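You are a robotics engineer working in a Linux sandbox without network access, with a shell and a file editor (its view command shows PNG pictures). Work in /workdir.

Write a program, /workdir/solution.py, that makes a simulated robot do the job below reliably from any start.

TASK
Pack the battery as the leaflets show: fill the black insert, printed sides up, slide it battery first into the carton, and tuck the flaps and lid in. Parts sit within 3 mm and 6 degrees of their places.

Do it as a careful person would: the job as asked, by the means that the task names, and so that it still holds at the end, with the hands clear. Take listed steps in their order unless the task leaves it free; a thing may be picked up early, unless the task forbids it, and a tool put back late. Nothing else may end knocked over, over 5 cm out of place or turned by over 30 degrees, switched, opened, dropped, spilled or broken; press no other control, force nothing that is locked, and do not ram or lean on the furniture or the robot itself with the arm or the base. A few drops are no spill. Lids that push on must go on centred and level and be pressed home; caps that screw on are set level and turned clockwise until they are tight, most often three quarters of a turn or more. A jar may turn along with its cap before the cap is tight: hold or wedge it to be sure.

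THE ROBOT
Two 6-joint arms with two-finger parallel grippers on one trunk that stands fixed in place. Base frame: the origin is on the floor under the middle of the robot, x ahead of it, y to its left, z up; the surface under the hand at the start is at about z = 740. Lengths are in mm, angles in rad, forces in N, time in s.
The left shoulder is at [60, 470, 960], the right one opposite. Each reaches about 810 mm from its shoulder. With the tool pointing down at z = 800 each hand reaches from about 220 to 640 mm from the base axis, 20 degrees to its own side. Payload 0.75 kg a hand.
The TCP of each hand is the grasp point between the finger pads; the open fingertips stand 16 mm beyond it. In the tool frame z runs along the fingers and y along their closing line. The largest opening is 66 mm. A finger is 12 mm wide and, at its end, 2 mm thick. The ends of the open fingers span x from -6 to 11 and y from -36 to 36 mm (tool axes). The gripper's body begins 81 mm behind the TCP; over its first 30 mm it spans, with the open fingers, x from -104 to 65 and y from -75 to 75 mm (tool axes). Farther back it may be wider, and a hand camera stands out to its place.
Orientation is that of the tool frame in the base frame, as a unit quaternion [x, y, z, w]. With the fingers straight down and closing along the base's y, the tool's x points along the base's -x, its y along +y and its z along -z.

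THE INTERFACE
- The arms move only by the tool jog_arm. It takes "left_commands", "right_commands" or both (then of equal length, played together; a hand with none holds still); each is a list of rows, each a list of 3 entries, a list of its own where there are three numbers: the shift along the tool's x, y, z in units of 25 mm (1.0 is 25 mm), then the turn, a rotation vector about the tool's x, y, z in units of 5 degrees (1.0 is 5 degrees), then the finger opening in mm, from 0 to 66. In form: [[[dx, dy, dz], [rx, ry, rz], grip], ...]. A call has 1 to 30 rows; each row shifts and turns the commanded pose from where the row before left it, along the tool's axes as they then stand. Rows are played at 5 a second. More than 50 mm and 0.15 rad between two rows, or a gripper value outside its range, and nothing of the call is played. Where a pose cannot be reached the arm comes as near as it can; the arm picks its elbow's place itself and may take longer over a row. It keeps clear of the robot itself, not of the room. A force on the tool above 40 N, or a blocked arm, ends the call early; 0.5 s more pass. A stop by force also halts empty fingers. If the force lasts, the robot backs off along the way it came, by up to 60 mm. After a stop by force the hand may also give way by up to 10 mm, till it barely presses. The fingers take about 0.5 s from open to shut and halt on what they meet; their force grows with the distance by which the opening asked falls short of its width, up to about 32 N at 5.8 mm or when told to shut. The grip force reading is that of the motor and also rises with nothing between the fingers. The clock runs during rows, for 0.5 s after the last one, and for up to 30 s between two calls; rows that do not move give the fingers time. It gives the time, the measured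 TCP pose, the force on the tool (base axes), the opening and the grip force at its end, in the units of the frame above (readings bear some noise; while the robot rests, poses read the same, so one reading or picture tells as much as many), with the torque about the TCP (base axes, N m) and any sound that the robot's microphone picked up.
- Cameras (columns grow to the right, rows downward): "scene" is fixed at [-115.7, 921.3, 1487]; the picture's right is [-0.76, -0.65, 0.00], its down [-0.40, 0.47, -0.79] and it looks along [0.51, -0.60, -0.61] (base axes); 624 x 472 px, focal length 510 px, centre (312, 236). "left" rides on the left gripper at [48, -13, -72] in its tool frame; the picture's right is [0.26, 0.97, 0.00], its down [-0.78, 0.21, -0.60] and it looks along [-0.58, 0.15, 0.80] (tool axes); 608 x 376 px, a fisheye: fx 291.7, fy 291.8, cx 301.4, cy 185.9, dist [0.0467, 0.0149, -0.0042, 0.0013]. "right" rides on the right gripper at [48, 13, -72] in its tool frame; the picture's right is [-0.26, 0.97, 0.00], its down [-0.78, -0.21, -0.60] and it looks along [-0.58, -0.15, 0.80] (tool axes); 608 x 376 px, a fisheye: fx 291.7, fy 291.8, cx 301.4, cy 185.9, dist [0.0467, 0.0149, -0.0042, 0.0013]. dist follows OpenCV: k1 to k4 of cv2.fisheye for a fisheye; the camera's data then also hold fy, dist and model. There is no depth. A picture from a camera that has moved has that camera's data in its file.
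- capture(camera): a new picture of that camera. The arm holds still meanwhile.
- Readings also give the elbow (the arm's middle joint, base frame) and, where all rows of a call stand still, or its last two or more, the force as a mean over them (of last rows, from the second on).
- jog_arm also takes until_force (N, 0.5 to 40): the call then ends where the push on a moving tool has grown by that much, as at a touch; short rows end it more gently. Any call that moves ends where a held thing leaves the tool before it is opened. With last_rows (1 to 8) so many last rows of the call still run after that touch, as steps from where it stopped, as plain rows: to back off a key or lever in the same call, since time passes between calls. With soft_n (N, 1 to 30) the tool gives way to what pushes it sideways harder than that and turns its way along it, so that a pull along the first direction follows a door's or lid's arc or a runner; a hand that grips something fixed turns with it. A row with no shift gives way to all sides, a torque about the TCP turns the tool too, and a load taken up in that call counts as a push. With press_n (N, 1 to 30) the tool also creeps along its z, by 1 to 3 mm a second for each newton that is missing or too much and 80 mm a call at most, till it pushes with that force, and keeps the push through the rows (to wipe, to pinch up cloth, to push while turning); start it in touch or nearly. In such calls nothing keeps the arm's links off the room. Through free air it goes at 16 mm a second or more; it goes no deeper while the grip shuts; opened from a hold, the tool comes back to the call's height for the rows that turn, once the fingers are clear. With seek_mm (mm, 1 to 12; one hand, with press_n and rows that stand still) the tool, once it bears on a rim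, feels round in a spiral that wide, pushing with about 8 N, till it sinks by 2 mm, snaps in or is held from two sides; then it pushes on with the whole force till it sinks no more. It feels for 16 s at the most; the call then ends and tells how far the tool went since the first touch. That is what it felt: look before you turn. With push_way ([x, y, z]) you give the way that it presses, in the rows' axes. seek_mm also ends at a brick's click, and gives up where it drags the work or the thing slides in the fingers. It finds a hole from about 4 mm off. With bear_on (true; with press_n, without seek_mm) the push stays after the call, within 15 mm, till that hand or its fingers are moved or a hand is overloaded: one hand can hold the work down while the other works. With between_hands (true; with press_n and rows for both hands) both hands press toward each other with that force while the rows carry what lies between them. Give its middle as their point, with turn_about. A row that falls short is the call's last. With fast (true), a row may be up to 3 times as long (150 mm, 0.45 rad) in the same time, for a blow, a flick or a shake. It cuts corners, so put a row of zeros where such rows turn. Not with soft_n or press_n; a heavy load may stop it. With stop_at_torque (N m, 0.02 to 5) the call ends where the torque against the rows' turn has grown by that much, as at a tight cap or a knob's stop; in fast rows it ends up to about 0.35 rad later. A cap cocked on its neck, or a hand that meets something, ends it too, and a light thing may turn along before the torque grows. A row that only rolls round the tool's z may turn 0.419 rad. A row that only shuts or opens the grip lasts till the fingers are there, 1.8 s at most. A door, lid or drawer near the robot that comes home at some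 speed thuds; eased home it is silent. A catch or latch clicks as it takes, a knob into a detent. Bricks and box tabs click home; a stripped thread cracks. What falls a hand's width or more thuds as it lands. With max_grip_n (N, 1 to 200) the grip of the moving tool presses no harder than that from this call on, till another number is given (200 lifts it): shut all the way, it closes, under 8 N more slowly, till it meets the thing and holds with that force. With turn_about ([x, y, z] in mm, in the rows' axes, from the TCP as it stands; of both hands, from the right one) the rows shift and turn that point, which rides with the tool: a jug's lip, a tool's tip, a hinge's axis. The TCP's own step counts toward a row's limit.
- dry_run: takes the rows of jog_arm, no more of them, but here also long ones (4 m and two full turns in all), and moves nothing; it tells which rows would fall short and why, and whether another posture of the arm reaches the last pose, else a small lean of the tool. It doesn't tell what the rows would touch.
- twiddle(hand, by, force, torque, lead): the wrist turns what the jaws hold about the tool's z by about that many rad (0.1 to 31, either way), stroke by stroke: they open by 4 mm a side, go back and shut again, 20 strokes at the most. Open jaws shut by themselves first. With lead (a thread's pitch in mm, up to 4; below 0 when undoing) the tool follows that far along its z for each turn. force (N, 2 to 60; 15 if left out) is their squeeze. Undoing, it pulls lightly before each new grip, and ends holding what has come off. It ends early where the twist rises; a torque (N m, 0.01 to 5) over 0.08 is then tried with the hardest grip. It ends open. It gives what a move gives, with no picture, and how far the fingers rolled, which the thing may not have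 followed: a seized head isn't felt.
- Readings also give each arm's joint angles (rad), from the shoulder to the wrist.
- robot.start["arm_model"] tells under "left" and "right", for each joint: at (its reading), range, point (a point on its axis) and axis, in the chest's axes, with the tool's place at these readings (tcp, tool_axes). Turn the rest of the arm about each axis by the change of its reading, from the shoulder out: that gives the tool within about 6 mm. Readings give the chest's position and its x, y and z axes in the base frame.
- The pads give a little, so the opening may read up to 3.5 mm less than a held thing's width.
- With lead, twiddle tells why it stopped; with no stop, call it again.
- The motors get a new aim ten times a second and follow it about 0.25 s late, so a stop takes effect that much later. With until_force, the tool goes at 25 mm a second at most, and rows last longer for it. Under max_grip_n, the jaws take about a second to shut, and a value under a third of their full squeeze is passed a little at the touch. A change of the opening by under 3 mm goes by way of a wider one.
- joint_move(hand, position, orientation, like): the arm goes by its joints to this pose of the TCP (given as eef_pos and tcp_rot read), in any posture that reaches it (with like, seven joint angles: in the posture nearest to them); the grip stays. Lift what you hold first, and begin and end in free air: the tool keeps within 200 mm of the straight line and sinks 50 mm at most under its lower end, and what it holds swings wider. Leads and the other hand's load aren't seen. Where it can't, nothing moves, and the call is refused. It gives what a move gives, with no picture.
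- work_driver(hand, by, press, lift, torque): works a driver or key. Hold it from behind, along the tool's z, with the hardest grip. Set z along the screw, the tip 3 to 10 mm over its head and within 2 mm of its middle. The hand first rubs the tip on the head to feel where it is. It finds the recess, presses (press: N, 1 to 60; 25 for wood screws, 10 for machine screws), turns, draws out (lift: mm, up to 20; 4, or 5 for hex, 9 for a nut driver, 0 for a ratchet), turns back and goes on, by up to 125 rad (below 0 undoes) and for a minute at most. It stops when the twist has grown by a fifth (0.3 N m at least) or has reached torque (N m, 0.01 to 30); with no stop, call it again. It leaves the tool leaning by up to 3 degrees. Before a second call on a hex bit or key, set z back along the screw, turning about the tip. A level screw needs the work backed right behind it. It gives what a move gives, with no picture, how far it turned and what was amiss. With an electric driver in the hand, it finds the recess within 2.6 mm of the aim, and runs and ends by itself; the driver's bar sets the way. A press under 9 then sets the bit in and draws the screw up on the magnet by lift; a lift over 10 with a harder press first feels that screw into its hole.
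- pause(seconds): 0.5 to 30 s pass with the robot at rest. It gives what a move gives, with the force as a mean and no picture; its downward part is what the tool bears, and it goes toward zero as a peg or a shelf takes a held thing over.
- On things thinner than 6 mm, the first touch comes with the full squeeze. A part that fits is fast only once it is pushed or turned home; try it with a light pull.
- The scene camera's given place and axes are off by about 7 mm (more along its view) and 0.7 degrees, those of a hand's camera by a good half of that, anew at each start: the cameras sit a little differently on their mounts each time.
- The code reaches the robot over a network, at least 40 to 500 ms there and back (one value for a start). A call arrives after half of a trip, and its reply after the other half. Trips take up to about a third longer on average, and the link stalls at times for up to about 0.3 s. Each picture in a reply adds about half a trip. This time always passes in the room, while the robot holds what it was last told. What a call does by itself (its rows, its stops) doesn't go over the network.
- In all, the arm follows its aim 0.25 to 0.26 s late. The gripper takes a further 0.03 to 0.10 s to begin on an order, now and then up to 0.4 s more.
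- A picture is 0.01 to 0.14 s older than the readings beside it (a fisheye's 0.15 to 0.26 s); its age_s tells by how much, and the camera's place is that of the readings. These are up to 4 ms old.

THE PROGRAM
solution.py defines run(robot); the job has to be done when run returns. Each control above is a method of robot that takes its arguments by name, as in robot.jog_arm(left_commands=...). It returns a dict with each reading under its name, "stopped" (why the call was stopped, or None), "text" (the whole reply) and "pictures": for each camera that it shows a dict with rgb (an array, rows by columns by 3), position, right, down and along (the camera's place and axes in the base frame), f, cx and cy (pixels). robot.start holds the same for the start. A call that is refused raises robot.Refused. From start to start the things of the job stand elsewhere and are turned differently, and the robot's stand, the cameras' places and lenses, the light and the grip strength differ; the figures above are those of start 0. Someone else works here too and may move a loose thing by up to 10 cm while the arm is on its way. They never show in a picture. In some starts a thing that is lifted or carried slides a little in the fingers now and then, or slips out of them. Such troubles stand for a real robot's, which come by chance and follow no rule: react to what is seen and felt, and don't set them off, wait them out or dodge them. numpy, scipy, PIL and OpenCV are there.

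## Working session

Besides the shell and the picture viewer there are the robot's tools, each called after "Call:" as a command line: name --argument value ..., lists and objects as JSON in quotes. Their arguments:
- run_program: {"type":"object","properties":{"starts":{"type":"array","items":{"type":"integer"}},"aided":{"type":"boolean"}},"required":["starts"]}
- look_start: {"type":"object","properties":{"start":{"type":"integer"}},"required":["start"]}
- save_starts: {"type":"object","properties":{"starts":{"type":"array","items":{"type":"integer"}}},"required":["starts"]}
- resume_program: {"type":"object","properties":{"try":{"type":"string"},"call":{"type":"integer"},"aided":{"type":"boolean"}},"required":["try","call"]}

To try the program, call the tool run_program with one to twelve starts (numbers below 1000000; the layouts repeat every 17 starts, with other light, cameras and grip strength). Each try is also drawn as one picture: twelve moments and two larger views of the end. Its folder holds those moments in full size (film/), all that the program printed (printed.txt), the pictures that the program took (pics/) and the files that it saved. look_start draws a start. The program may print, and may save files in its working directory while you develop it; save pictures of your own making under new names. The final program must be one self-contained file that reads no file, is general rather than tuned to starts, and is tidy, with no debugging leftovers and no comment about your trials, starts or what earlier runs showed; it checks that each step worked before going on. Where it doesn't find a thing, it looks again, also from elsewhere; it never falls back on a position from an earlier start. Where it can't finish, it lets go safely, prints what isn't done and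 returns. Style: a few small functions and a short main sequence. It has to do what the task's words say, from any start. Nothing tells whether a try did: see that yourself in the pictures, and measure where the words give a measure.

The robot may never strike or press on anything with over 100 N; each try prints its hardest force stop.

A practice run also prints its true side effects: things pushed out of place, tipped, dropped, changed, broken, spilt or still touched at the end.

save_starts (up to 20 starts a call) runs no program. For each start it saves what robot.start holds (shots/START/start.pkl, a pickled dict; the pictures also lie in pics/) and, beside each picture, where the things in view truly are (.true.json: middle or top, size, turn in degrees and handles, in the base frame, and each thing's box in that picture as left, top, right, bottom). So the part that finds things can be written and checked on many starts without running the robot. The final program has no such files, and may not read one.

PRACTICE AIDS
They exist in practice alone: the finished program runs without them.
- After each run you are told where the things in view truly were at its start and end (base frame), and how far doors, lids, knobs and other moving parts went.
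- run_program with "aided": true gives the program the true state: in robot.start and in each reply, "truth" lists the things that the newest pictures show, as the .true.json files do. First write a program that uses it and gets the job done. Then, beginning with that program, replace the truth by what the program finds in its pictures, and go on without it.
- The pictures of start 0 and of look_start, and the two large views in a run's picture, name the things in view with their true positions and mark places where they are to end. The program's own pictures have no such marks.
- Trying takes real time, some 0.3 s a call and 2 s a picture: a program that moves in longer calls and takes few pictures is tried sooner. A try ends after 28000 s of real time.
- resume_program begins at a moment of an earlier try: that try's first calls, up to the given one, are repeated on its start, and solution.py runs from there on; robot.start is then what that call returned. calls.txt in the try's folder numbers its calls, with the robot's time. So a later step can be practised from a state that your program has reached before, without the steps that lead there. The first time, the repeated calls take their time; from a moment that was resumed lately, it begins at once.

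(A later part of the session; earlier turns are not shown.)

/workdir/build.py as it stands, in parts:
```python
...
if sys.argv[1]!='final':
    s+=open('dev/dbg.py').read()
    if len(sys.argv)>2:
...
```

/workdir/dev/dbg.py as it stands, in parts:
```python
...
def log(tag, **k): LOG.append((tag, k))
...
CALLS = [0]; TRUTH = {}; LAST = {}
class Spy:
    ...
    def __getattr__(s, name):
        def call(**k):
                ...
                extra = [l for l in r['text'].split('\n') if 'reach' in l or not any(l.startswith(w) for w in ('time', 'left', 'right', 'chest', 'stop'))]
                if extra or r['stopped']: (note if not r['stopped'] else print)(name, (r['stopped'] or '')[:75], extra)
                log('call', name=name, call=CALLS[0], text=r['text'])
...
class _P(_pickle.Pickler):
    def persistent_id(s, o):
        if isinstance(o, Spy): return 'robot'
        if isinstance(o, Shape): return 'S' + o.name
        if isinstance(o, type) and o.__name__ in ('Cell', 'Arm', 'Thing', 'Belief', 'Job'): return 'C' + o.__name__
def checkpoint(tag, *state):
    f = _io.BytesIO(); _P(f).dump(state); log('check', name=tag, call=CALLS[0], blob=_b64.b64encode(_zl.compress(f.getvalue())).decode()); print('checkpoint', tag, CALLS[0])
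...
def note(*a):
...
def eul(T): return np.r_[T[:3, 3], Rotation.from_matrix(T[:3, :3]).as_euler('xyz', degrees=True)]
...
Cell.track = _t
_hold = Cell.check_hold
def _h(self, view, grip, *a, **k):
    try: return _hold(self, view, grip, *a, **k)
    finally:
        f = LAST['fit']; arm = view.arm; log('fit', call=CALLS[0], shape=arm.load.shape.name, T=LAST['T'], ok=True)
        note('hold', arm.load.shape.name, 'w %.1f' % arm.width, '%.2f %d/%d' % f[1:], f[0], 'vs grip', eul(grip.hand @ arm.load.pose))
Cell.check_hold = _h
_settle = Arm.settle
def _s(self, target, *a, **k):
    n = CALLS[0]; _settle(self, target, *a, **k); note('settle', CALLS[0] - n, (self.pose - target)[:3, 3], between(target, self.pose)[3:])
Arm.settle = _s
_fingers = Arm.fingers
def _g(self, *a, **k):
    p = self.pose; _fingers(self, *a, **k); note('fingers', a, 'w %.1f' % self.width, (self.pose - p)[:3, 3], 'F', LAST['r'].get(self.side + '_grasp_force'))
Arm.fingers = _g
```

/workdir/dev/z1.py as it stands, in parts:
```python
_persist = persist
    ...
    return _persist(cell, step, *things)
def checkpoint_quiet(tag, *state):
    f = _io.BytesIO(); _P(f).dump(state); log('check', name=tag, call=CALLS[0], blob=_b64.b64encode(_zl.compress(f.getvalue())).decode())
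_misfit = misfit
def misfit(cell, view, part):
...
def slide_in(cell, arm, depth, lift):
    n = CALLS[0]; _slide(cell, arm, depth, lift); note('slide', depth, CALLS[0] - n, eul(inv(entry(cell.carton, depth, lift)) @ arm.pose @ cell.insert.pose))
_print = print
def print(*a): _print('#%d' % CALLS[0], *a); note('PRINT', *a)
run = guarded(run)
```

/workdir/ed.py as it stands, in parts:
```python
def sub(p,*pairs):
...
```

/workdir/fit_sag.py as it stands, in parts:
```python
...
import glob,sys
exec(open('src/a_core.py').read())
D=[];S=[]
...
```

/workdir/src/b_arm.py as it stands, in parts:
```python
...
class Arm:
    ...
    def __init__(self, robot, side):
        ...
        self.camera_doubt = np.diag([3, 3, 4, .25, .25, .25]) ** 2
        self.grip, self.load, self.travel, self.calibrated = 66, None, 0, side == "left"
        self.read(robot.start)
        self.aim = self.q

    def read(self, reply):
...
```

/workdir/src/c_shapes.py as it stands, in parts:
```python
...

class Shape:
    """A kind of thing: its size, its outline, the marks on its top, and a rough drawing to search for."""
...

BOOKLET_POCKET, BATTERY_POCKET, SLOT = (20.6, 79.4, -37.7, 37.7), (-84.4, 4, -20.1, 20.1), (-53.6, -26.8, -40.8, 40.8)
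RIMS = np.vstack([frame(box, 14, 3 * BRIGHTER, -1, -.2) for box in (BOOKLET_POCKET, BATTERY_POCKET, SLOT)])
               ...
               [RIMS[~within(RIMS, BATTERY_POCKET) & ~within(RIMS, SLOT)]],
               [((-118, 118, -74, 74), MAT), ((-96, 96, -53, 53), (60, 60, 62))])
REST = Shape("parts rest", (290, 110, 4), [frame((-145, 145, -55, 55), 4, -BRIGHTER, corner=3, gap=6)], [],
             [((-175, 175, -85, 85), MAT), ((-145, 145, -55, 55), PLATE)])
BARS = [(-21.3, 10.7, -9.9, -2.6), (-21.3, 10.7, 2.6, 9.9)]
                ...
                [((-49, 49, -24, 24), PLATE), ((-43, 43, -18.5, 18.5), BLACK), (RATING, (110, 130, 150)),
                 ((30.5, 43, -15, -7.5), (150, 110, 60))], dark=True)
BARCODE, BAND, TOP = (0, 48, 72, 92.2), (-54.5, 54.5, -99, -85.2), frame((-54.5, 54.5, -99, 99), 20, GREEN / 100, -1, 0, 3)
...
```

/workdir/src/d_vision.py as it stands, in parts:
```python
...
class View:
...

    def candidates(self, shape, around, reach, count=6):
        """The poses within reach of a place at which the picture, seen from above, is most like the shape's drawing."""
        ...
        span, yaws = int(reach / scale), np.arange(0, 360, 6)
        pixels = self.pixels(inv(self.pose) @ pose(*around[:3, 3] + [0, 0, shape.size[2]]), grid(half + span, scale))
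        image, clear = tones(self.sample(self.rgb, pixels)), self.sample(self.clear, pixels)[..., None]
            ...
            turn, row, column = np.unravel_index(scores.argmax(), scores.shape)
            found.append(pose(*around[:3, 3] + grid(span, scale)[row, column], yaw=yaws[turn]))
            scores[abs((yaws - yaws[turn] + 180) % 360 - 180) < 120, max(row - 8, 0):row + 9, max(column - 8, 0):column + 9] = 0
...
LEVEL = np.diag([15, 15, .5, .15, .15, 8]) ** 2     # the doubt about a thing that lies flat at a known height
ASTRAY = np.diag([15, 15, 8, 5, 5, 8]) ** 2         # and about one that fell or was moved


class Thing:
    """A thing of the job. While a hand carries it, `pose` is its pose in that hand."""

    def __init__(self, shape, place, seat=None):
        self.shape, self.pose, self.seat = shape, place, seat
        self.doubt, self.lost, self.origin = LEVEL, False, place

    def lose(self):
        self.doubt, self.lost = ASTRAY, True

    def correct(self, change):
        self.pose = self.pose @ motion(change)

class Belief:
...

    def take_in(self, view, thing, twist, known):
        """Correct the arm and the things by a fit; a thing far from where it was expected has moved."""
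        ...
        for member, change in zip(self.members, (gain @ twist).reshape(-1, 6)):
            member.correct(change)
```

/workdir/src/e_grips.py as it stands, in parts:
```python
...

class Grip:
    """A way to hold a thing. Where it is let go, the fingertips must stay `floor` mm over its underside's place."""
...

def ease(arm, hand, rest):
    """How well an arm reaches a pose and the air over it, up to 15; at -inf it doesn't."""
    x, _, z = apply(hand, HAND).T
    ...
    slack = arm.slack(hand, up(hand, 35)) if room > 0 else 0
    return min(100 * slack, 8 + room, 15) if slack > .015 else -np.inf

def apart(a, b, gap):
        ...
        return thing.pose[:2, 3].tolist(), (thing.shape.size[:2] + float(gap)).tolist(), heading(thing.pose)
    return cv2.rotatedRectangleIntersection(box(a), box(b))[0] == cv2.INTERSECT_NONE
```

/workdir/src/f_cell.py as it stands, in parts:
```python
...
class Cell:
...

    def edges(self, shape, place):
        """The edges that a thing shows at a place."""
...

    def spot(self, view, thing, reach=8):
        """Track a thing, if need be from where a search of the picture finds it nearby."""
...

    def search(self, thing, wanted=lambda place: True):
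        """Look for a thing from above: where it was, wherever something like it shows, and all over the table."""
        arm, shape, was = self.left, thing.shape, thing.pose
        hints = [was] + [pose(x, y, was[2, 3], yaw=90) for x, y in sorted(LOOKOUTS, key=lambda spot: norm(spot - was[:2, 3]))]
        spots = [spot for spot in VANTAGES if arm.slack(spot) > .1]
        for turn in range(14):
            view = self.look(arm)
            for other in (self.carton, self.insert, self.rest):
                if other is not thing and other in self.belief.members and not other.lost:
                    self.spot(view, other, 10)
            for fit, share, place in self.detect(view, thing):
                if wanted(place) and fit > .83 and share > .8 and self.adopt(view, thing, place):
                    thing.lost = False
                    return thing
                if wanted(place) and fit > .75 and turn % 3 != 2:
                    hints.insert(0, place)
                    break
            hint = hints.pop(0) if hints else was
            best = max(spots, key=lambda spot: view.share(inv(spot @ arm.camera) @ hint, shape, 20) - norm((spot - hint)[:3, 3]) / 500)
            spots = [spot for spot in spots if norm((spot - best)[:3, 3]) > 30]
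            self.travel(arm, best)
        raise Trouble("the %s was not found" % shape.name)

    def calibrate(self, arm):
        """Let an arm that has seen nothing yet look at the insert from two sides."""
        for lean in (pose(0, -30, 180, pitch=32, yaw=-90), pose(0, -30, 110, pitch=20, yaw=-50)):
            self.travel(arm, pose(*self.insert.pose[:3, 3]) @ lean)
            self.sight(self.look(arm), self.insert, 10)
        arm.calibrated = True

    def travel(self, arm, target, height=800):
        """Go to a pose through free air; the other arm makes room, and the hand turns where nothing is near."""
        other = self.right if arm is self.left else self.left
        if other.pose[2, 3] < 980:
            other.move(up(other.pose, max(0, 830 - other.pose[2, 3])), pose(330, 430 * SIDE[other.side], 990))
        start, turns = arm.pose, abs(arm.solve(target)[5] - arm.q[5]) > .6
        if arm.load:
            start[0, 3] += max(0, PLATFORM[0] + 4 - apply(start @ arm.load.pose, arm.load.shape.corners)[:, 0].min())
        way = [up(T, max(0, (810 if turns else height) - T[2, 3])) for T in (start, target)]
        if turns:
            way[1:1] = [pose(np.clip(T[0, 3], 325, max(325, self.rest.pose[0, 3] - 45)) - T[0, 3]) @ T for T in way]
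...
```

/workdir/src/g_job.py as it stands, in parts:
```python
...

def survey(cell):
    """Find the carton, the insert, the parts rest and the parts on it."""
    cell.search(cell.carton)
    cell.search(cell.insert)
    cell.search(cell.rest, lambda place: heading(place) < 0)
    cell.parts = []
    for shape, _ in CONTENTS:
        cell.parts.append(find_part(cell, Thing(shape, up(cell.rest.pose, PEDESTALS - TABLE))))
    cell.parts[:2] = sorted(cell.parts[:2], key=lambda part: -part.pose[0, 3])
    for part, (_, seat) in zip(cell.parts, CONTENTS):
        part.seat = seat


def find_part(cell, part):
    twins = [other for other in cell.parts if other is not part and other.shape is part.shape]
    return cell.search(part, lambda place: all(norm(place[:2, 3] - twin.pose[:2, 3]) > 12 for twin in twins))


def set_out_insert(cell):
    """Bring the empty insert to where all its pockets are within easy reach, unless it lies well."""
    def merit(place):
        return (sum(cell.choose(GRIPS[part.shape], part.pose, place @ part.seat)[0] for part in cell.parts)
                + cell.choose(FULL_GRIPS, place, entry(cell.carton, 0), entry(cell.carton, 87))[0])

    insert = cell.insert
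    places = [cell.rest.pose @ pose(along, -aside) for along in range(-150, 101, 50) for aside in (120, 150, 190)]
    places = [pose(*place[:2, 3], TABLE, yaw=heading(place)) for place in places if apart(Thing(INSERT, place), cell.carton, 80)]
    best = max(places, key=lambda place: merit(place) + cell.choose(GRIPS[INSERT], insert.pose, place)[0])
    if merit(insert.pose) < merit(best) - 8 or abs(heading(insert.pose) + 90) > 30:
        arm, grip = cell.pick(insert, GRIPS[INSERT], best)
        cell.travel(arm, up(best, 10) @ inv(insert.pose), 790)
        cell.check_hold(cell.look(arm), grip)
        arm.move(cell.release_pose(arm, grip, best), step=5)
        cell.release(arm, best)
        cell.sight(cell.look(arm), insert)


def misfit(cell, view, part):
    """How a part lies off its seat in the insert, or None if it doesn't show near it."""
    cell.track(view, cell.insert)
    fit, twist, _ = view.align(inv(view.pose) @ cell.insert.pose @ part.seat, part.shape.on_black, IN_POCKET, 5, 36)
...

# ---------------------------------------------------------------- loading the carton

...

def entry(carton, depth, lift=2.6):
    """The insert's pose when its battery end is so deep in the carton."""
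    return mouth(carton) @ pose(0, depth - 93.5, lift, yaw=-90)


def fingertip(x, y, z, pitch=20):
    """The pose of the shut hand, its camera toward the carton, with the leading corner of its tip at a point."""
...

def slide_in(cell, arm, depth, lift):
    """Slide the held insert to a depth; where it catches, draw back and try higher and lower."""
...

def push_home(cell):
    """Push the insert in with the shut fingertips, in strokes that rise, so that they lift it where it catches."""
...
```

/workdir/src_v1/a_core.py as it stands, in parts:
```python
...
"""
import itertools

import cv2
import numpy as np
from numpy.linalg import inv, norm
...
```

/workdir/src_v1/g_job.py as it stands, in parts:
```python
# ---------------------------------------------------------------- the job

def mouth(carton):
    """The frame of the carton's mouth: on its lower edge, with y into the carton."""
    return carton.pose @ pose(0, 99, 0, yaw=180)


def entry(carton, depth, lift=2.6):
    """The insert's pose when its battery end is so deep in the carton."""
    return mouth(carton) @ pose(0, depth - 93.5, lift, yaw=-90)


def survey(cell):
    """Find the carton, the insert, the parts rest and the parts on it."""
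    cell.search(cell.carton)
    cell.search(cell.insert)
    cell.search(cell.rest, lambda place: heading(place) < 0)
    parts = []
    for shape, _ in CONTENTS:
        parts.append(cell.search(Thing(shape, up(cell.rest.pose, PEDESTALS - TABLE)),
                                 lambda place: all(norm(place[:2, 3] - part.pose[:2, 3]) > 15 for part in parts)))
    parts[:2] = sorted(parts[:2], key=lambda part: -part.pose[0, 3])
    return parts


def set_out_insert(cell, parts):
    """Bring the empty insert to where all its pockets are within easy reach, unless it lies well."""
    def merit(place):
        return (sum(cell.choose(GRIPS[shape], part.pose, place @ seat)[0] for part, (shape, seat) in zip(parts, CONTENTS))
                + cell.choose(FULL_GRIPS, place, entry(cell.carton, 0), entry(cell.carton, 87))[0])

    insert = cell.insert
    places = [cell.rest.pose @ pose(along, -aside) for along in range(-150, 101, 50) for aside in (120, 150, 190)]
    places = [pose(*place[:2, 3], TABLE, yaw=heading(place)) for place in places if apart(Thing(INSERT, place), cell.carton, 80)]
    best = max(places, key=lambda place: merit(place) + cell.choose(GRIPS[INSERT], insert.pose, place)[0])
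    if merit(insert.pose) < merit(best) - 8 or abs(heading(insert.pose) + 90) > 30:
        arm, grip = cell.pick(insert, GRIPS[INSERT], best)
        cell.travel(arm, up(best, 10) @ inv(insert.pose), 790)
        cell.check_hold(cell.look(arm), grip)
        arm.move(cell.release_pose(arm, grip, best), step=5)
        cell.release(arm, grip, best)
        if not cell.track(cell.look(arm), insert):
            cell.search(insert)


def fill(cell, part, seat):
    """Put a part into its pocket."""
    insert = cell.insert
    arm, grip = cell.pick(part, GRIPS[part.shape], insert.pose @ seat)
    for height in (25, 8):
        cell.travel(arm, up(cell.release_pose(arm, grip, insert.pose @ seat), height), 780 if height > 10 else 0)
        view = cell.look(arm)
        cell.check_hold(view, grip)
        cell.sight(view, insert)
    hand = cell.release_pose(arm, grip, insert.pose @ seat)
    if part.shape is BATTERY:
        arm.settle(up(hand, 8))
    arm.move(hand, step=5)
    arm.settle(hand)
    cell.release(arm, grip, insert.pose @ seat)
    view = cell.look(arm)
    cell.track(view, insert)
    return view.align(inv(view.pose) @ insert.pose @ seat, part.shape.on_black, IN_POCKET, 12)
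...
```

View /workdir/v/a.png

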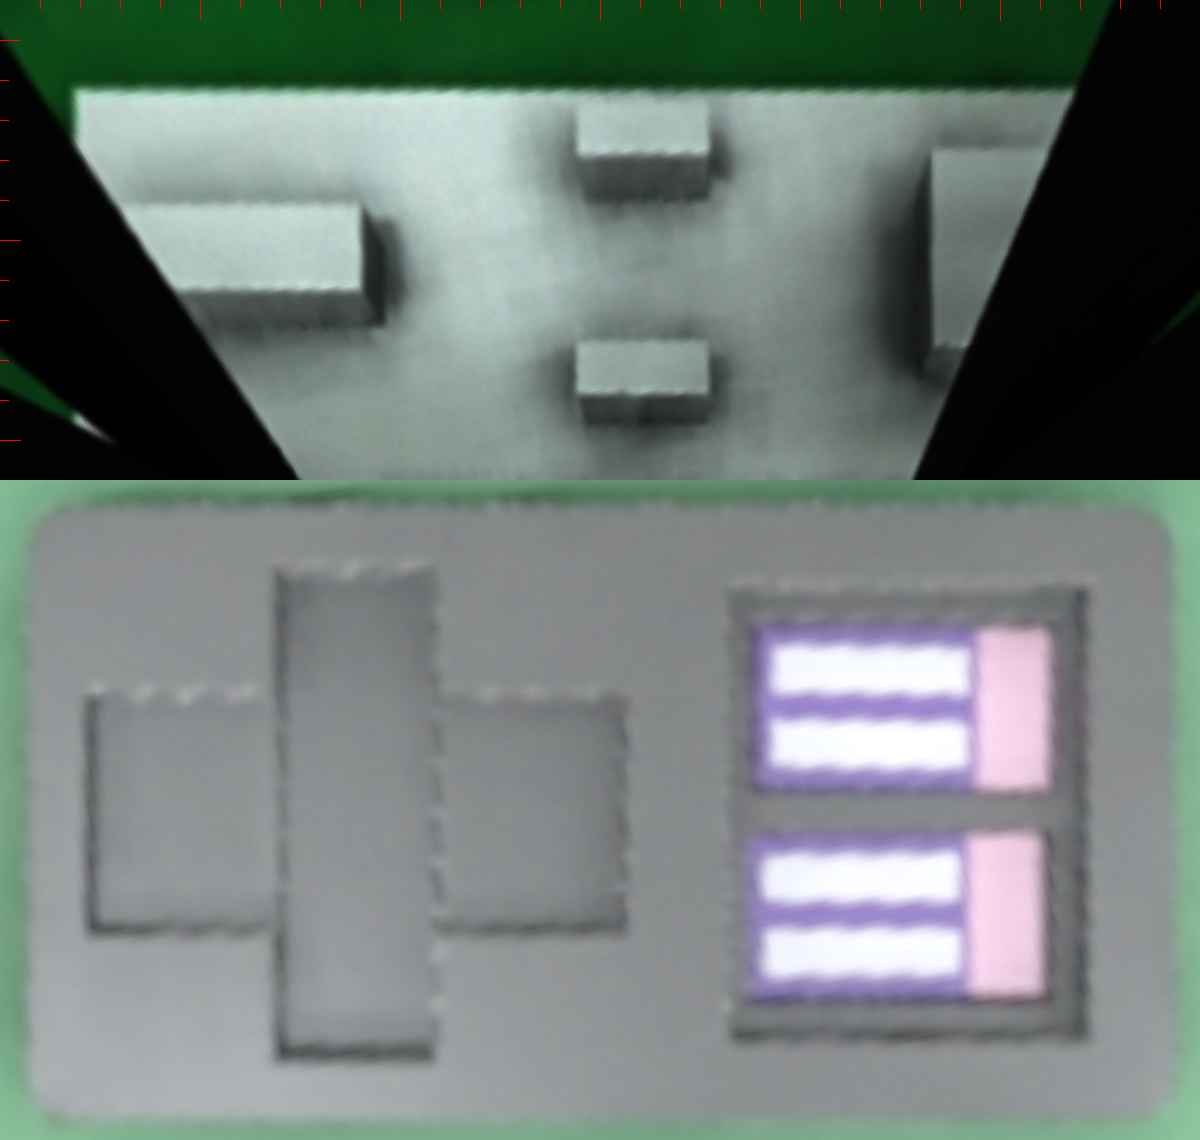

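```bash
cd /workdir; rm -rf src_v2; cp -r src src_v2; python3 - <<'EOF'
from ed import sub
sub('src/b_arm.py',
'''                self.aim = self.q
                raise''','''                self.aim = self.q + sag_and_friction(self.side, self.q)[0]
                raise''',
'''        self.grip, self.load, self.travel, self.calibrated = 66, None, 0, side == "left"
''','''        self.grip, self.travel, self.calibrated = 66, 0, side == "left"
        self.load, self.hold = None, None           # the thing in the hand, and its pose there
''')
sub('src/c_shapes.py',
('class Shape:','BOOKLET_POCKET, BATT'),
'''def around(x, y, length, width):
    return x - length / 2, x + length / 2, y - width / 2, y + width / 2


class Shape:
    """A kind of thing: its size, outline and marks, a rough drawing to search for, and where its top is higher or lower."""

    def __init__(self, name, size, border, marks, drawing, relief=(), dark=False):
        self.name, self.size, self.drawing = name, np.array(size), drawing
        self.marks, self.edges = np.vstack(marks or border), np.vstack(border + marks)
        self.on_black = self.marks if dark else self.edges
        self.corners = np.array(list(itertools.product((-.5, .5), (-.5, .5), (0, 1)))) * size
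        self.relief = [(around(0, 0, *size[:2]), size[2]), *relief]

    def top(self, points, margin=.8):
        """The height of the top at points, or near them if it is higher there."""
        heights = np.full(len(points), -99.)
        for box, height in self.relief:
            heights[within(points, box + np.array([-1, 1, -1, 1]) * (margin if height >= self.size[2] else -margin))] = height
        return heights


''',
'''[((-118, 118, -74, 74), MAT), ((-96, 96, -53, 53), (60, 60, 62))])''',
'''[((-118, 118, -74, 74), MAT), ((-96, 96, -53, 53), (60, 60, 62))],
               [(BOOKLET_POCKET, 7.2), (around(50, 17.5, 51, 29), 4.2), (around(50, -17.5, 51, 29), 4.2), (BATTERY_POCKET, 7.1), (SLOT, 3)])''',
'''((-145, 145, -55, 55), PLATE)])''',
'''((-145, 145, -55, 55), PLATE)],
             [(around(*block), 20.5) for block in ((10, 30, 34, 14), (10, -30, 34, 14), (100, 0, 36, 50), (-90, 0, 60, 21))])''',
'''((30.5, 43, -15, -7.5), (150, 110, 60))], dark=True)''','''((30.5, 43, -15, -7.5), (150, 110, 60))], [((29, 50, -25, 25), 3.4), ((43, 50, -25, 25), -99)], dark=True)''')
sub('src/c_shapes.py','[((29, 50, -25, 25), 3.4), ((43, 50, -25, 25), -99)]','[((29, 45, -20, 20), 3.4)]')
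sub('src/d_vision.py',
'def candidates(self, shape, around, reach, count=6):','def candidates(self, shape, middle, reach, count=6):',
'pose(*around[:3, 3] + [0, 0, shape.size[2]])','pose(*middle + [0, 0, shape.size[2]])',
'pose(*around[:3, 3] + grid','pose(*middle + grid',
'ASTRAY = np.diag([15, 15, 8, 5, 5, 8])','ASTRAY = np.diag([15, 15, 8, 8, 8, 8])',
('class Thing:','    def correct(self, change):\n        self.pose'),
'''class Thing:
    """A thing of the job. Its `home` is where it last lay flat, a part's `seat` its place in the insert."""

    def __init__(self, shape, place, seat=None):
        self.shape, self.pose, self.home, self.seat = shape, place, place, seat
        self.doubt, self.lost, self.seated, self.grips_tried = LEVEL, False, False, []

    def lose(self):
        self.doubt, self.lost, self.seated = ASTRAY, True, False

''',
('    def take_in(','        gain = '),
'''    def take_in(self, view, thing, twist, known, sure):
        """Correct the arm and the things by a fit. One far from what was expected counts only if it is sure."""
        for moved in (False, True):
            link = self.link(view.arm, thing)
            noise = inv(known + 1e-4 * np.eye(6)) + np.diag([.1, .1, .15, .08, .08, .05])**2
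            weight = inv(link @ self.doubt @ link.T + noise)
            if moved or twist @ weight @ twist < 25:
                break
            if not sure:
                return False
            self.forget(thing, thing.doubt)
''',
'''            member.correct(change)
''','''            member.correct(change)
        return True
''')
sub('src/e_grips.py',
('class Grip:','def ease('),
'''FINGERTIP = np.array([(-4.8, 0, -.5), (4.8, 0, .3), (-4.8, 1.6, -.7), (4.8, 1.6, .3),
                      (-6.3, 4.6, 7), (7.2, 2.5, 7), (-8.2, 8.8, 16.5), (10.6, 3.2, 16.5)])
Grip = namedtuple("Grip", "hand awkwardness width opening force")


def grips(middle, pitches, shifts, width, openings, force, awkwardness=0):
    """Grips across the y of a pose, with the hand turned round, set off along the thing, leaning or less open."""
    return [Grip(middle @ pose(yaw=turn) @ pose(shift, 0, 4.8 * abs(np.sin(np.radians(pitch))), pitch=pitch),
                 awkwardness + abs(pitch - 6) * (.25 if pitch >= 0 else .4) + .2 * abs(shift) + (shift < 0) + 3 * (opening < openings[0]),
                 width, opening, force) for turn in (0, 180) for shift in shifts for pitch in pitches for opening in openings]


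LEANS = (-20, -10, 0, 10, 20, 27, 33, 38)
GRIPS = {STRIP: grips(pose(z=-1.2), LEANS, (0, 12, -12), 26, (40, 32), 10) + grips(pose(z=-1.2, yaw=90), LEANS, (0,), 48, (62, 54), 10, 12),
         BOOKLET: grips(pose(z=-1, yaw=90), LEANS, (0, 12, 24, -24), 56, (66, 61), 10),
         BATTERY: grips(pose(z=-.5), LEANS[1:5], (0, 20, -20), 37, (51,), 15),
         INSERT: grips(pose(12.3, 0, 9.2, yaw=90), LEANS[:5], (0, 10, -10), 16.6, (26,), 200)}
FULL_GRIPS = grips(pose(12.3, 0, 9.2, yaw=90), (0, 5, 10), (0,), 16.6, (26,), 200)
CONTENTS = [(STRIP, pose(10, 30, 20.5), pose(50, 17.5, 4.2)), (STRIP, pose(10, -30, 20.5), pose(50, -17.5, 4.2)),
            (BOOKLET, pose(100, 0, 20.5), pose(50, 0, 7.2)), (BATTERY, pose(-90, 0, 20.5), pose(-40.2, 0, 7.1))]


def fingertips(width, opening):
    """The points that the fingertips pass between two widths."""
    return np.vstack([(FINGERTIP + [0, gap / 2, 0]) * [1, side, 1] for gap in np.linspace(width, opening, 4) for side in (1, -1)])


''',
'\n\n\nFINGERTIP','\nFINGERTIP',
'''== cv2.INTERSECT_NONE
''','''== cv2.INTERSECT_NONE


''')
sub('src/a_core.py','import itertools\n','import itertools\nfrom collections import namedtuple\nfrom contextlib import suppress\n')
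s=open('src/f_cell.py').read()
s=s[:s.index('    def edges(self')]+'''    def place(self, part):
        return self.insert.pose @ part.seat if part.seated else part.pose

    def on_insert(self, place, margin=0):
        return INSERT.top((inv(self.insert.pose) @ place)[None, :3, 3], margin)[0] > 0

    def clearance(self, points, *but):
        """How high points stand over the table and over the things on it."""
        gaps = [points[:, 2] - TABLE]
        for thing in (self.rest, self.insert, *self.parts):
            if thing in self.belief.members and not thing.lost and thing not in but:
                local = apply(inv(self.place(thing)), points)
                gaps.append(local[:, 2] - thing.shape.top(local))
        return np.min(gaps, axis=0)

    def edges(self, thing, place, marks=False):
        """The edges, or only the marks, that a thing shows at a place."""
        edges = thing.shape.marks if marks else thing.shape.on_black if self.on_insert(place) else thing.shape.edges
        if thing is not self.insert:
            return edges
        return edges[CARTON.top(apply(inv(self.carton.pose) @ place, edges[:, :3])) < 0]

    def track(self, view, thing, reach=5, start=np.zeros(6)):
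        """Correct a thing's pose from a picture; tells whether the thing shows near where it was."""
        fit, twist, known = view.align(inv(view.pose) @ thing.pose, self.edges(thing, thing.pose),
                                       thing.doubt + self.belief.spread(view.arm, thing.pose), reach, 65, start)
        return fit > .55 and self.belief.take_in(view, thing, twist, known, fit > .8)

    def detect(self, view, thing):
        """Where a thing may lie in a picture, best first: how well it fits, how much of it shows, and its pose."""
        found, shape = [], thing.shape
        for place in [thing.pose] * thing.lost + view.candidates(shape, np.r_[view.pose[:2, 3], thing.pose[2, 3]], 170 + shape.size.max() / 2):
            T = inv(view.pose) @ place
            if len(self.edges(thing, place, True)):
                fit, twist, _ = view.align(T, self.edges(thing, place), thing.doubt + self.belief.spread(view.arm, place),
                                           shape.size.max() / 14, 45)
                found.append(((fit + view.agreement(T @ motion(twist), self.edges(thing, place, True), 20)) / 2,
                              view.share(T @ motion(twist), shape), place @ motion(twist * (thing.doubt.diagonal() > 1))))
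        return sorted(found, key=lambda entry: -entry[0])

    def adopt(self, view, thing, place):
        """Take a thing to be at a new place; a stray one that nearly lies flat on something is taken to do so."""
        flat = pose(*place[:3, 3], yaw=heading(place))
        gaps = self.clearance(apply(flat, grid(2, 1 / 5).reshape(-1, 3) * thing.shape.size), thing, *self.parts)
        if thing.lost and place[2, 2] > .998 and abs(gaps.min()) < 4 and gaps[12] < gaps.min() + 1:
            place, thing.doubt = up(flat, -gaps.min()), LEVEL
        thing.pose = place
        self.belief.forget(thing, thing.doubt)
        return self.track(view, thing, 12) and self.track(view, thing)

'''+s[s.index('    def spot('):s.index('    def search(')]+'''    def search(self, thing, wanted=lambda place: True):
        """Look for a thing from above: where it was, where something like it shows, and all over; gives the last view."""
        arm, shape, was = self.left, thing.shape, thing.pose
        hints = [was] + [pose(x, y, was[2, 3], yaw=90) for x, y in sorted(LOOKOUTS, key=lambda spot: norm(spot - was[:2, 3]))]
        spots = [spot for spot in VANTAGES if arm.slack(spot) > .1]
        for turn in range(14):
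            view = self.look(arm)
            for other in (self.carton, self.insert, self.rest):
                if other is not thing and other in self.belief.members and not other.lost:
                    self.spot(view, other, 10)
            found = [entry for entry in self.detect(view, thing) if entry[0] > .73 and wanted(entry[2])]
            for fit, share, place in sorted(found, key=lambda entry: norm((entry[2] - was)[:3, 3]) / 300 - entry[0]):
                if fit > .84 - .006 * turn and share > .8 and self.adopt(view, thing, place):
                    thing.lost = False
                    return view
                if turn % 3 != 2:
                    hints.insert(0, place)
                    break
            hint = hints.pop(0) if hints else was
            best = max(spots, key=lambda spot: view.share(inv(spot @ arm.camera) @ hint, shape, 20) - norm((spot - hint)[:3, 3]) / 500)
            spots = [spot for spot in spots if norm((spot - best)[:3, 3]) > 30]
            self.travel(arm, best)
        raise Trouble("the %s was not found" % shape.name)

    def calibrate(self, arm):
        """Let an arm that has seen nothing yet look at the insert from two places."""
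        spots = [pose(*self.insert.pose[:3, 3] + [0, -30, height], pitch=pitch, yaw=yaw)
                 for height, pitch, yaw in ((180, 32, -90), (110, 20, -50), (110, 32, -90), (140, 38, -110))]
        for spot in [spot for spot in spots if arm.slack(spot) > .05][:2]:
            self.travel(arm, spot)
            self.sight(self.look(arm), self.insert, 10)
        arm.calibrated = True

    def travel(self, arm, target, height=800):
        """Go to a pose through free air; the other arm makes room, and the hand turns where nothing is near."""
        other = self.right if arm is self.left else self.left
        if other.pose[2, 3] < 980:
            other.move(up(other.pose, max(0, 830 - other.pose[2, 3])), pose(330, 430 * SIDE[other.side], 990))
        start, turns = arm.pose, abs(arm.solve(target)[5] - arm.q[5]) > .6
        if arm.load:
            start[0, 3] += max(0, PLATFORM[0] + 4 - apply(start @ arm.hold, arm.load.shape.corners)[:, 0].min())
        way = [up(T, max(0, (810 if turns else height) - T[2, 3])) for T in (start, target)]
        if turns:
            way[1:1] = [pose(np.clip(T[0, 3], 325, max(325, self.rest.pose[0, 3] - 45)) - T[0, 3]) @ T for T in way]
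        arm.move(start, *way, target, step=4 if arm.load is self.insert and self.parts[0].seated else 25)

    def choose(self, ways, *places):
        """The merit of the best way to hold a thing at all these places, the arm, and the grip."""
        return max(((min(ease(arm, place @ grip.hand, self.rest) for place in places) - grip.awkwardness - 4 * (arm is self.right), arm, grip)
                    for arm in (self.left, self.right) for grip in ways), key=lambda option: option[0])

    def fit_in(self, thing, grip):
        """A grip raised till the fingertips just bear on what is around the thing; that and earlier tries count against it."""
        raised = max(0, -1.2 - self.clearance(apply(thing.pose @ grip.hand, fingertips(grip.width + 3, grip.opening))).min())
        tries = sum(norm(between(grip.hand, hand)) < 14 for hand in thing.grips_tried)
        return grip._replace(hand=up(grip.hand, raised), awkwardness=grip.awkwardness + 6 * raised + 4 * tries)

    def grasp(self, thing, ways, goal):
        """Grip a thing so that it can be brought to its goal; gives the arm."""
        for height in (70, 25) if thing.doubt is LEVEL else (70, 60, 25):
            if height > 50:
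                merit, arm, grip = self.choose([self.fit_in(thing, way) for way in ways], thing.pose, goal)
            if merit == -np.inf:
                raise Trouble("the %s is out of reach" % thing.shape.name)
            if not arm.calibrated:
                self.calibrate(arm)
            arm.grip = 66
            self.travel(arm, up(thing.pose @ grip.hand, height), 800 if height > 50 else 0)
            view = self.look(arm)
            if thing.seat is not None and self.on_insert(thing.pose, 30):
                self.track(view, self.insert)
            self.sight(view, thing, height / 6)
        thing.grips_tried.append(grip.hand)
        hand, arm.grip = thing.pose @ self.fit_in(thing, grip).hand, grip.opening
        arm.move(hand @ pose(z=12), hand @ pose(z=4), step=8)
        arm.settle(hand @ pose(z=4), .6)
        arm.move(hand, step=2, free=False)
        arm.fingers(grip.width - 6, grip.force, rows=6)
        arm.load, arm.hold = thing, inv(arm.pose) @ thing.pose
        arm.hold[1, 3] = inv(grip.hand)[1, 3]
        if thing.doubt is LEVEL:
            thing.home = thing.pose
        return arm

    def pick(self, thing, ways, goal):
        arm = self.grasp(thing, ways, goal)
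        arm.move(up(arm.pose, 14), step=8)
        self.check_hold(arm)
        return arm

    def check_hold(self, arm):
        """See how the hand holds its load; gives the view, with the load left out."""
        view, shape = self.look(arm), arm.load.shape
        if abs(arm.width - arm.grip - 4.5) > 3.5:
            raise Trouble("the %s is not held" % shape.name)
        slopes = np.array([between(arm.hold, motion(step) @ arm.hold) * 100 for step in np.eye(6) / 100]).T
        edges = self.edges(arm.load, arm.pose @ arm.hold) if shape is INSERT else shape.on_black
        fit, twist, _ = view.align(inv(arm.camera) @ arm.hold, edges, slopes @ IN_HAND @ slopes.T, 5, 36)
        if fit < .65:
            raise Trouble("the %s has turned in the fingers" % shape.name)
        arm.hold = arm.hold @ motion(twist)
        view.hide(inv(arm.camera) @ arm.hold, shape.corners)
        return view

    def release_pose(self, arm, place):
        """The hand's pose for letting go of its load at a place, with the fingertips clear of what is there."""
        hand, but = place @ inv(arm.hold), self.parts if arm.load is self.insert else []
        return up(hand, max(.3, 1 - self.clearance(apply(hand, fingertips(arm.width, arm.width + 5)), arm.load, *but).min()))

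    def release(self, arm, place):
        arm.fingers(arm.width + 5)
        arm.load.pose, arm.load.doubt = place, LEVEL
        self.belief.forget(arm.load, LEVEL)
        arm.load = None
        arm.move(up(arm.pose, 25), step=8)
        arm.fingers(66)

    def put_down(self, arm, place):
        """Set the load down at a free place."""
        self.travel(arm, up(place, 10) @ inv(arm.hold), 790)
        with suppress(Trouble):
            self.check_hold(arm)
        arm.move(self.release_pose(arm, place), step=4, free=False)
        self.release(arm, place)

    def let_go(self):
        """Put back what a hand still holds, note where a fallen thing may lie, and draw the hands back."""
        for arm in (self.left, self.right):
            thing = arm.load
            if thing and arm.holds():
                with suppress(Trouble):
                    self.put_down(arm, thing.home)
            if arm.load:
                place, arm.load = arm.pose @ arm.hold, None
                thing.pose = pose(*place[:2, 3], TABLE + 8, yaw=heading(place))
                arm.fingers(arm.width + 5)
            if thing:
                thing.lose()
            if arm.pose[2, 3] < 870:
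                with suppress(Trouble):
                    arm.move(arm.pose @ pose(z=20), free=False)
                arm.jump(up(arm.pose, 880 - arm.pose[2, 3]))
                arm.fingers(66)
'''
open('src/f_cell.py','w').write(s)
sub('src/g_job.py',
('def survey(cell):','def set_out_insert'),
'''def survey(cell):
    """Find the carton, the insert, the parts rest and the parts on it."""
    cell.search(cell.carton)
    cell.search(cell.insert)
    cell.search(cell.rest, lambda place: heading(place) < 0)
    cell.parts = [Thing(shape, cell.rest.pose @ stand, seat) for shape, stand, seat in CONTENTS]
    for part in cell.parts:
        find_part(cell, part)


def find_part(cell, part):
    twins = [other for other in cell.parts if other is not part and other.shape is part.shape and not other.lost]
    view = cell.search(part, lambda place: all(norm((place - cell.place(twin))[:2, 3]) > 7 for twin in twins))
    part.seated = cell.on_insert(part.pose) and lies_in_pocket(cell, view, part)


def lies_in_pocket(cell, view, part):
    cell.track(view, cell.insert)
    fit, twist, _ = view.align(inv(view.pose) @ cell.insert.pose @ part.seat, part.shape.on_black, IN_POCKET, 5, 36)
    return fit > .7 and (abs(twist) < SEATED).all()


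def find_strays(cell):
    """Find what has fallen or been moved; a booklet that may cover a stray strip pack goes back on the rest."""
    *strips, booklet, battery = cell.parts
    if cell.insert.lost:
        cell.search(cell.insert)
        for part in cell.parts:
            if part.seated and depth(cell.carton, cell.insert.pose) < 0:
                part.pose = cell.place(part)
                part.lose()
    for part in (battery, booklet):
        if part.lost:
            find_part(cell, part)
    if booklet.seated:
        for strip in strips:
            strip.lost, strip.seated = False, True
    elif cell.on_insert(booklet.pose, 20) and not all(strip.seated for strip in strips):
        stand = cell.rest.pose @ CONTENTS[2][1]
        cell.put_down(cell.pick(booklet, GRIPS[BOOKLET], stand), stand)
    for strip in strips:
        if strip.lost:
            find_part(cell, strip)


''',
('def set_out_insert','# ---------------------------------------------------------------- loading'),
'''def set_out_insert(cell, parts):
    """Bring the insert to where the pockets of these parts are within easy reach, unless it lies well."""
    def merit(place):
        return (sum(cell.choose(GRIPS[part.shape], part.pose, place @ part.seat)[0] for part in parts)
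                + cell.choose(FULL_GRIPS, place, entry(cell.carton, 0), entry(cell.carton, 87))[0])

    insert = cell.insert
    places = [cell.rest.pose @ pose(along, -aside) for along in range(-150, 101, 50) for aside in (120, 150, 190)]
    places = [pose(*place[:2, 3], TABLE, yaw=heading(place)) for place in places if apart(Thing(INSERT, place), cell.carton, 80)
              and all(apart(Thing(INSERT, place), part, 5) for part in parts if not cell.on_insert(part.pose))]
    best = max(places, key=lambda place: merit(place) + cell.choose(GRIPS[INSERT], insert.pose, place)[0])
    if merit(insert.pose) < merit(best) - 8 or abs(heading(insert.pose) + 90) > 30 or insert.doubt is not LEVEL:
        arm = cell.pick(insert, GRIPS[INSERT], best)
        cell.put_down(arm, best)
        cell.sight(cell.look(arm), insert)


def fill(cell, part):
    """Put a part into its pocket."""
    insert = cell.insert
    arm = cell.pick(part, GRIPS[part.shape], insert.pose @ part.seat)
    for height in (25, 8):
        cell.travel(arm, up(cell.release_pose(arm, insert.pose @ part.seat), height), 780 if height > 10 else 0)
        cell.sight(cell.check_hold(arm), insert)
    hand = cell.release_pose(arm, insert.pose @ part.seat)
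    if part.shape is BATTERY:
        arm.settle(up(hand, 8))
    arm.move(hand, step=5)
    arm.settle(hand)
    cell.release(arm, insert.pose @ part.seat)
    part.seated = lies_in_pocket(cell, cell.look(arm), part)
    if not part.seated:
        part.lose()
        raise Trouble("the %s does not lie in its pocket" % part.shape.name)


''',
'''def fingertip(x''','''def depth(carton, place):
    """How deep the battery end of an insert is in the carton's mouth; below zero it is outside."""
    aside, deep, height = apply(inv(mouth(carton)) @ place, [-93.5, 0, 0])
    return deep if abs(aside) < 20 and height > -6 else -99


def fingertip(x''',
('def slide_in(','def push_home'),
'''def slide_in(cell, arm, goal, lift):
    """Slide the held insert to a depth; where it catches, draw back and try higher and lower."""
    for higher in (0, 1.5, -1.3, 2.7):
        if higher:
            arm.move(entry(cell.carton, reached - 6, lift + higher) @ inv(arm.hold), step=4, free=False)
        arm.move(entry(cell.carton, goal, lift + higher) @ inv(arm.hold), step=4, free=False)
        reached = depth(cell.carton, arm.pose @ arm.hold)
        if reached > goal - 5:
            return
    arm.move(entry(cell.carton, -25) @ inv(arm.hold), step=4, free=False)
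    raise Trouble("the insert catches in the carton's mouth")


def bring_to_mouth(cell):
    """Carry the full insert by its middle rib and line it up before the carton; gives the arm."""
    for hand in (pose(0, 20, 100, pitch=25, yaw=-90), pose(20, 0, 50, pitch=10, yaw=-90)):
        sight_carton(cell, hand)
    arm = cell.pick(cell.insert, FULL_GRIPS, entry(cell.carton, 87))
    cell.travel(arm, entry(cell.carton, -45, 6) @ inv(arm.hold), 785)
    for goal, lift in ((-12, 4), (-3, 2.6), (-3, 2.6)):
        cell.track(cell.check_hold(arm), cell.carton)
        arm.move(entry(cell.carton, goal, lift) @ inv(arm.hold), step=4)
    arm.settle(entry(cell.carton, -3) @ inv(arm.hold), .8)
    return arm


def start_insert(cell):
    """Slide the insert so far into the carton that it lies there by itself."""
    reached = depth(cell.carton, cell.insert.pose)
    if reached > 75:
        return
    if reached > 0:
        arm = cell.grasp(cell.insert, FULL_GRIPS, entry(cell.carton, 87))
        arm.move(entry(cell.carton, reached) @ inv(arm.hold), step=3, free=False)
        cell.track(cell.check_hold(arm), cell.carton)
    else:
        arm = bring_to_mouth(cell)
    for goal, lift in ((9, 2.6), (45, 2.4), (88, 2.2)):
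        if goal > reached:
            slide_in(cell, arm, goal, lift)
    cell.release(arm, entry(cell.carton, 88, 1))


def load_carton(cell):
    """Put in the parts that are not yet in their pockets, and start the insert into the carton."""
    find_strays(cell)
    loose = [part for part in cell.parts if not part.seated]
    if loose:
        set_out_insert(cell, loose)
    for part in loose:
        fill(cell, part)
    start_insert(cell)


''',
'''def entry(carton, depth, lift=2.6):''','''def entry(carton, deep, lift=2.6):''','pose(0, depth - 93.5, lift','pose(0, deep - 93.5, lift')
open('src/h_main.py','w').write('''# ---------------------------------------------------------------- the job

def persist(cell, step, tries):
    """Do a step; after a trouble, let go and try again."""
    for tries_left in reversed(range(tries)):
        try:
            if cell.carton.lost:
                cell.search(cell.carton)
            return step(cell)
        except (Trouble, cell.robot.Refused) as trouble:
            cell.let_go()
            if not tries_left:
                raise Trouble("%s (%s)" % (step.__name__.replace("_", " "), trouble))
            print("Trying again:", trouble)


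def run(robot):
    cell = Cell(robot)
    try:
        for step, tries in ((survey, 2), (load_carton, 10), (push_home, 3), (fold_flaps, 4), (tuck_lid, 5)):
            persist(cell, step, tries)
        print("The battery is packed.")
        cell.travel(cell.left, pose(330, 430, 990))
    except (Trouble, robot.Refused) as trouble:
        print("Not done:", trouble)
''')
EOF
cat src/f_cell.py | sed -n 1,40p >/dev/null; python3 build.py final && python3 -c "import solution"
```

```text
(no output)
```

```bash
cd /workdir; python3 - <<'EOF'
from ed import sub
sub('src/f_cell.py',
('        return max(((min(ease(arm','    def fit_in'),
'''        best = -np.inf, None, None
        for grip in sorted(ways, key=lambda way: way.awkwardness):
            for arm, cost in ((self.left, grip.awkwardness), (self.right, grip.awkwardness + 4)):
                if AT_EASE - cost > best[0]:
                    merit = min(ease(arm, place @ grip.hand, self.rest) for place in places) - cost
                    best = max(best, (merit, arm, grip), key=lambda option: option[0])
        return best

''',
'''                thing.pose = pose(*place[:2, 3], TABLE + 8, yaw=heading(place))
''','''                thing.pose = place if depth(self.carton, place) > 0 else pose(*place[:2, 3], TABLE + 8, yaw=heading(place))
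''')
sub('src/e_grips.py','the air over it, up to 15; at','the air over it; at','8 + room, 15)','8 + room, AT_EASE)','Grip = namedtuple','AT_EASE = 15                                        # the most that easy reach counts for\nGrip = namedtuple')
sub('src/g_job.py','insert.pose, place)[0])\n    if merit','insert.pose, place)[0], default=insert.home)\n    if merit')
sub('src/h_main.py','''        print("The battery is packed.")
        cell.travel(cell.left, pose(330, 430, 990))
''','''        cell.travel(cell.left, pose(330, 430, 990))
        print("The battery is packed.")
''')
sub('dev/dbg.py',
"        if isinstance(o, Shape): return 'S' + o.name\n","        if isinstance(o, Shape): return 'S' + o.name\n        if o is LEVEL or o is ASTRAY: return 'CLEVEL' if o is LEVEL else 'CASTRAY'\n",
('_hold = Cell.check_hold','_settle = '),
'''_hold = Cell.check_hold
def _h(self, arm):
    try: return _hold(self, arm)
    finally:
        f = LAST['fit']; log('fit', call=CALLS[0], shape=arm.load.shape.name, T=LAST['T'], ok=True)
        note('hold', arm.load.shape.name, 'w %.1f' % arm.width, '%.2f %d/%d' % f[1:], f[0], 'hand', eul(inv(arm.hold)))
Cell.check_hold = _h
_grasp = Cell.grasp
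def _gr(self, thing, *a):
    TAG[0] = thing.shape.name[:3]; arm = _grasp(self, thing, *a)
    note('GRASP', arm.side, thing.shape.name, 'level' if thing.doubt is LEVEL else 'astray', eul(thing.pose), 'grip', eul(thing.grips_tried[-1]), 'got', eul(inv(arm.hold))[:3]); return arm
Cell.grasp = _gr
_adopt = Cell.adopt
def _ad(self, view, thing, place):
    r = _adopt(self, view, thing, place)
    if thing.lost: note('ADOPT', thing.shape.name, r, eul(place), '->', eul(thing.pose), 'level' if thing.doubt is LEVEL else 'astray')
    return r
Cell.adopt = _ad
_letgo = Cell.let_go
def _lg(self):
    _letgo(self); N['trouble'] = N.get('trouble', 0) + 1; checkpoint_quiet('trouble%d' % N['trouble'], self)
Cell.let_go = _lg; N = {}
_fill = fill
def fill(cell, part): checkpoint_quiet('fill%d' % cell.parts.index(part), cell); _fill(cell, part)
_start = start_insert
def start_insert(cell): checkpoint_quiet('start_insert', cell); _start(cell)
''',
('def persist(cell','def checkpoint_quiet'),
'''def persist(cell, step, tries):
    TAG[0] = step.__name__[:5]; checkpoint_quiet(step.__name__, cell)
    return _persist(cell, step, tries)
''',
('_misfit = misfit','_band = '),
'''_misfit = lies_in_pocket
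def lies_in_pocket(cell, view, part):
    r = _misfit(cell, view, part); note('misfit', part.shape.name, r, LAST['fit'][0], '%.2f %d/%d' % LAST['fit'][1:]); log('fit', call=CALLS[0], shape=part.shape.name, T=LAST['T'], ok=r); return r
''',
'@ arm.pose @ cell.insert.pose))','@ arm.pose @ arm.hold))',
"(note if not r['stopped'] else print)(name, (r['stopped'] or '')[:75], extra)","note(name, (r['stopped'] or '')[:75], extra)",
"def print(*a): _print('#%d' % CALLS[0], *a)","def print(*a): _print('#%d' % CALLS[0], ' '.join(map(str, a)).replace('the arm was stopped: stopped in ', '').replace('; the commanded pose is now the measured one', ''))")
EOF
cat > t28.py <<'EOF'
# battery candidates with different drawings
from bench import *
import json
D0=BATTERY.drawing
body=[((-43,43,-18.5,18.5),BLACK),(RATING,(130,150,170)),((30,43,-15,-7.5),(150,110,60))]
fine=body+[((-38,-10,-1.5,3.5),(80,85,90)),((-38,17,-10,-3),(55,55,60)),((4,19,-15,-11.5),(110,120,130)),((-38,-17,-15,-12),(80,80,85))]
V={'plate':D0,'bare':body,'fine':fine,'grey':[((-47,47,-22,22),(70,75,72))]+fine}
for run,calls in (('031_start14',(9,13,14,15,216,218,225,239,241)),('031_start11',(224,14,16)),('030_start2',(13,16,150,152,154,160)),('031_start16',(152,153,12,13))):
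    L=pickle.load(open('runs/%s/log.pkl'%run,'rb'))
    for n in calls:
        p=[r for t,r in L if t=='pic' and r['call']<=n][-1];b=[t for t in p['truth'] if t['name']=='replacement battery']
        if not b: continue
        b=b[0];arm=Arm(Rb,p['side']);arm.camera=p['camera'];arm.q=p['q'];arm.offsets=p['offsets'];v=View(arm,p['picture'])
        for h in finger_hulls(p['width']): v.hide(inv(arm.camera),h)
        B=pose(*b['centre'][:2],b['foot_top_z'][0],yaw=b['yaw']);sh=v.share(inv(v.pose)@B,BATTERY)
        if sh<.7: continue
        out=[]
        for k,d in V.items():
            BATTERY.drawing=d;C=v.candidates(BATTERY,np.r_[v.pose[:2,3],748 if b['centre'][2]<760 else 760],213)
            r=[i for i,c in enumerate(C) if norm((c-B)[:2,3])<22 and abs((heading(c)-b['yaw']+180)%360-180)<12];out.append('%s %s/%d'%(k,r[:1],len(C)))
        print(run,p['call'],b['centre'][2],'%.2f'%sh,'%.0f'%v.pose[2,3],out)
EOF
python3 build.py z1.py; time python3 t28.py
```

```text
031_start14 8 762.0 0.96 1034 ['plate [1]/2', 'bare []/6', 'fine []/1', 'grey []/0']
031_start14 13 762.0 1.00 1035 ['plate [0]/3', 'bare [0]/4', 'fine [0]/1', 'grey [0]/1']
031_start14 14 762.0 1.00 1035 ['plate [0]/4', 'bare [0]/5', 'fine [0]/1', 'grey [0]/1']
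031_start14 14 762.0 1.00 1035 ['plate [0]/4', 'bare [0]/5', 'fine [0]/1', 'grey [0]/1']
031_start14 215 749.0 0.88 865 ['plate []/3', 'bare []/2', 'fine [0]/2', 'grey []/0']
031_start14 218 749.0 1.00 941 ['plate []/3', 'bare [0]/4', 'fine [0]/2', 'grey [0]/1']
031_start14 225 749.0 1.00 913 ['plate []/4', 'bare [0]/4', 'fine [0]/2', 'grey [0]/1']
031_start14 239 753.0 1.00 949 ['plate []/3', 'bare [0]/6', 'fine [0]/2', 'grey [0]/1']
031_start14 241 753.0 1.00 1044 ['plate []/1', 'bare [0]/6', 'fine [0]/3', 'grey [0]/1']
031_start11 224 749.0 1.00 945 ['plate []/6', 'bare [0]/5', 'fine [0]/2', 'grey [0]/1']
030_start2 13 762.0 1.00 1037 ['plate [0]/4', 'bare [0]/1', 'fine [0]/1', 'grey [0]/1']
030_start2 16 762.0 1.00 1037 ['plate [0]/4', 'bare [0]/1', 'fine [0]/1', 'grey [0]/1']
030_start2 140 755.0 0.88 845 ['plate []/0', 'bare [0]/2', 'fine [0]/1', 'grey [0]/1']
030_start2 140 755.0 0.88 845 ['plate []/0', 'bare [0]/2', 'fine [0]/1', 'grey [0]/1']
030_start2 140 755.0 0.88 845 ['plate []/0', 'bare [0]/2', 'fine [0]/1', 'grey [0]/1']
030_start2 140 755.0 0.88 845 ['plate []/0', 'bare [0]/2', 'fine [0]/1', 'grey [0]/1']
031_start16 152 749.0 1.00 944 ['plate []/5', 'bare [0]/6', 'fine [0]/2', 'grey [0]/1']
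031_start16 152 749.0 1.00 944 ['plate []/5', 'bare [0]/6', 'fine [0]/2', 'grey [0]/1']Traceback (most recent call last):
  File "<stdin>", line 23, in <module>
  File "/workdir/ed.py", line 5, in sub
    i=s.index(a[0]);j=s.index(a[1],i) if a[1] else len(s);s=s[:i]+b+s[j:]
ValueError: substring not found

real	0m44.010s
user	0m43.565s
sys	0m0.267s
```

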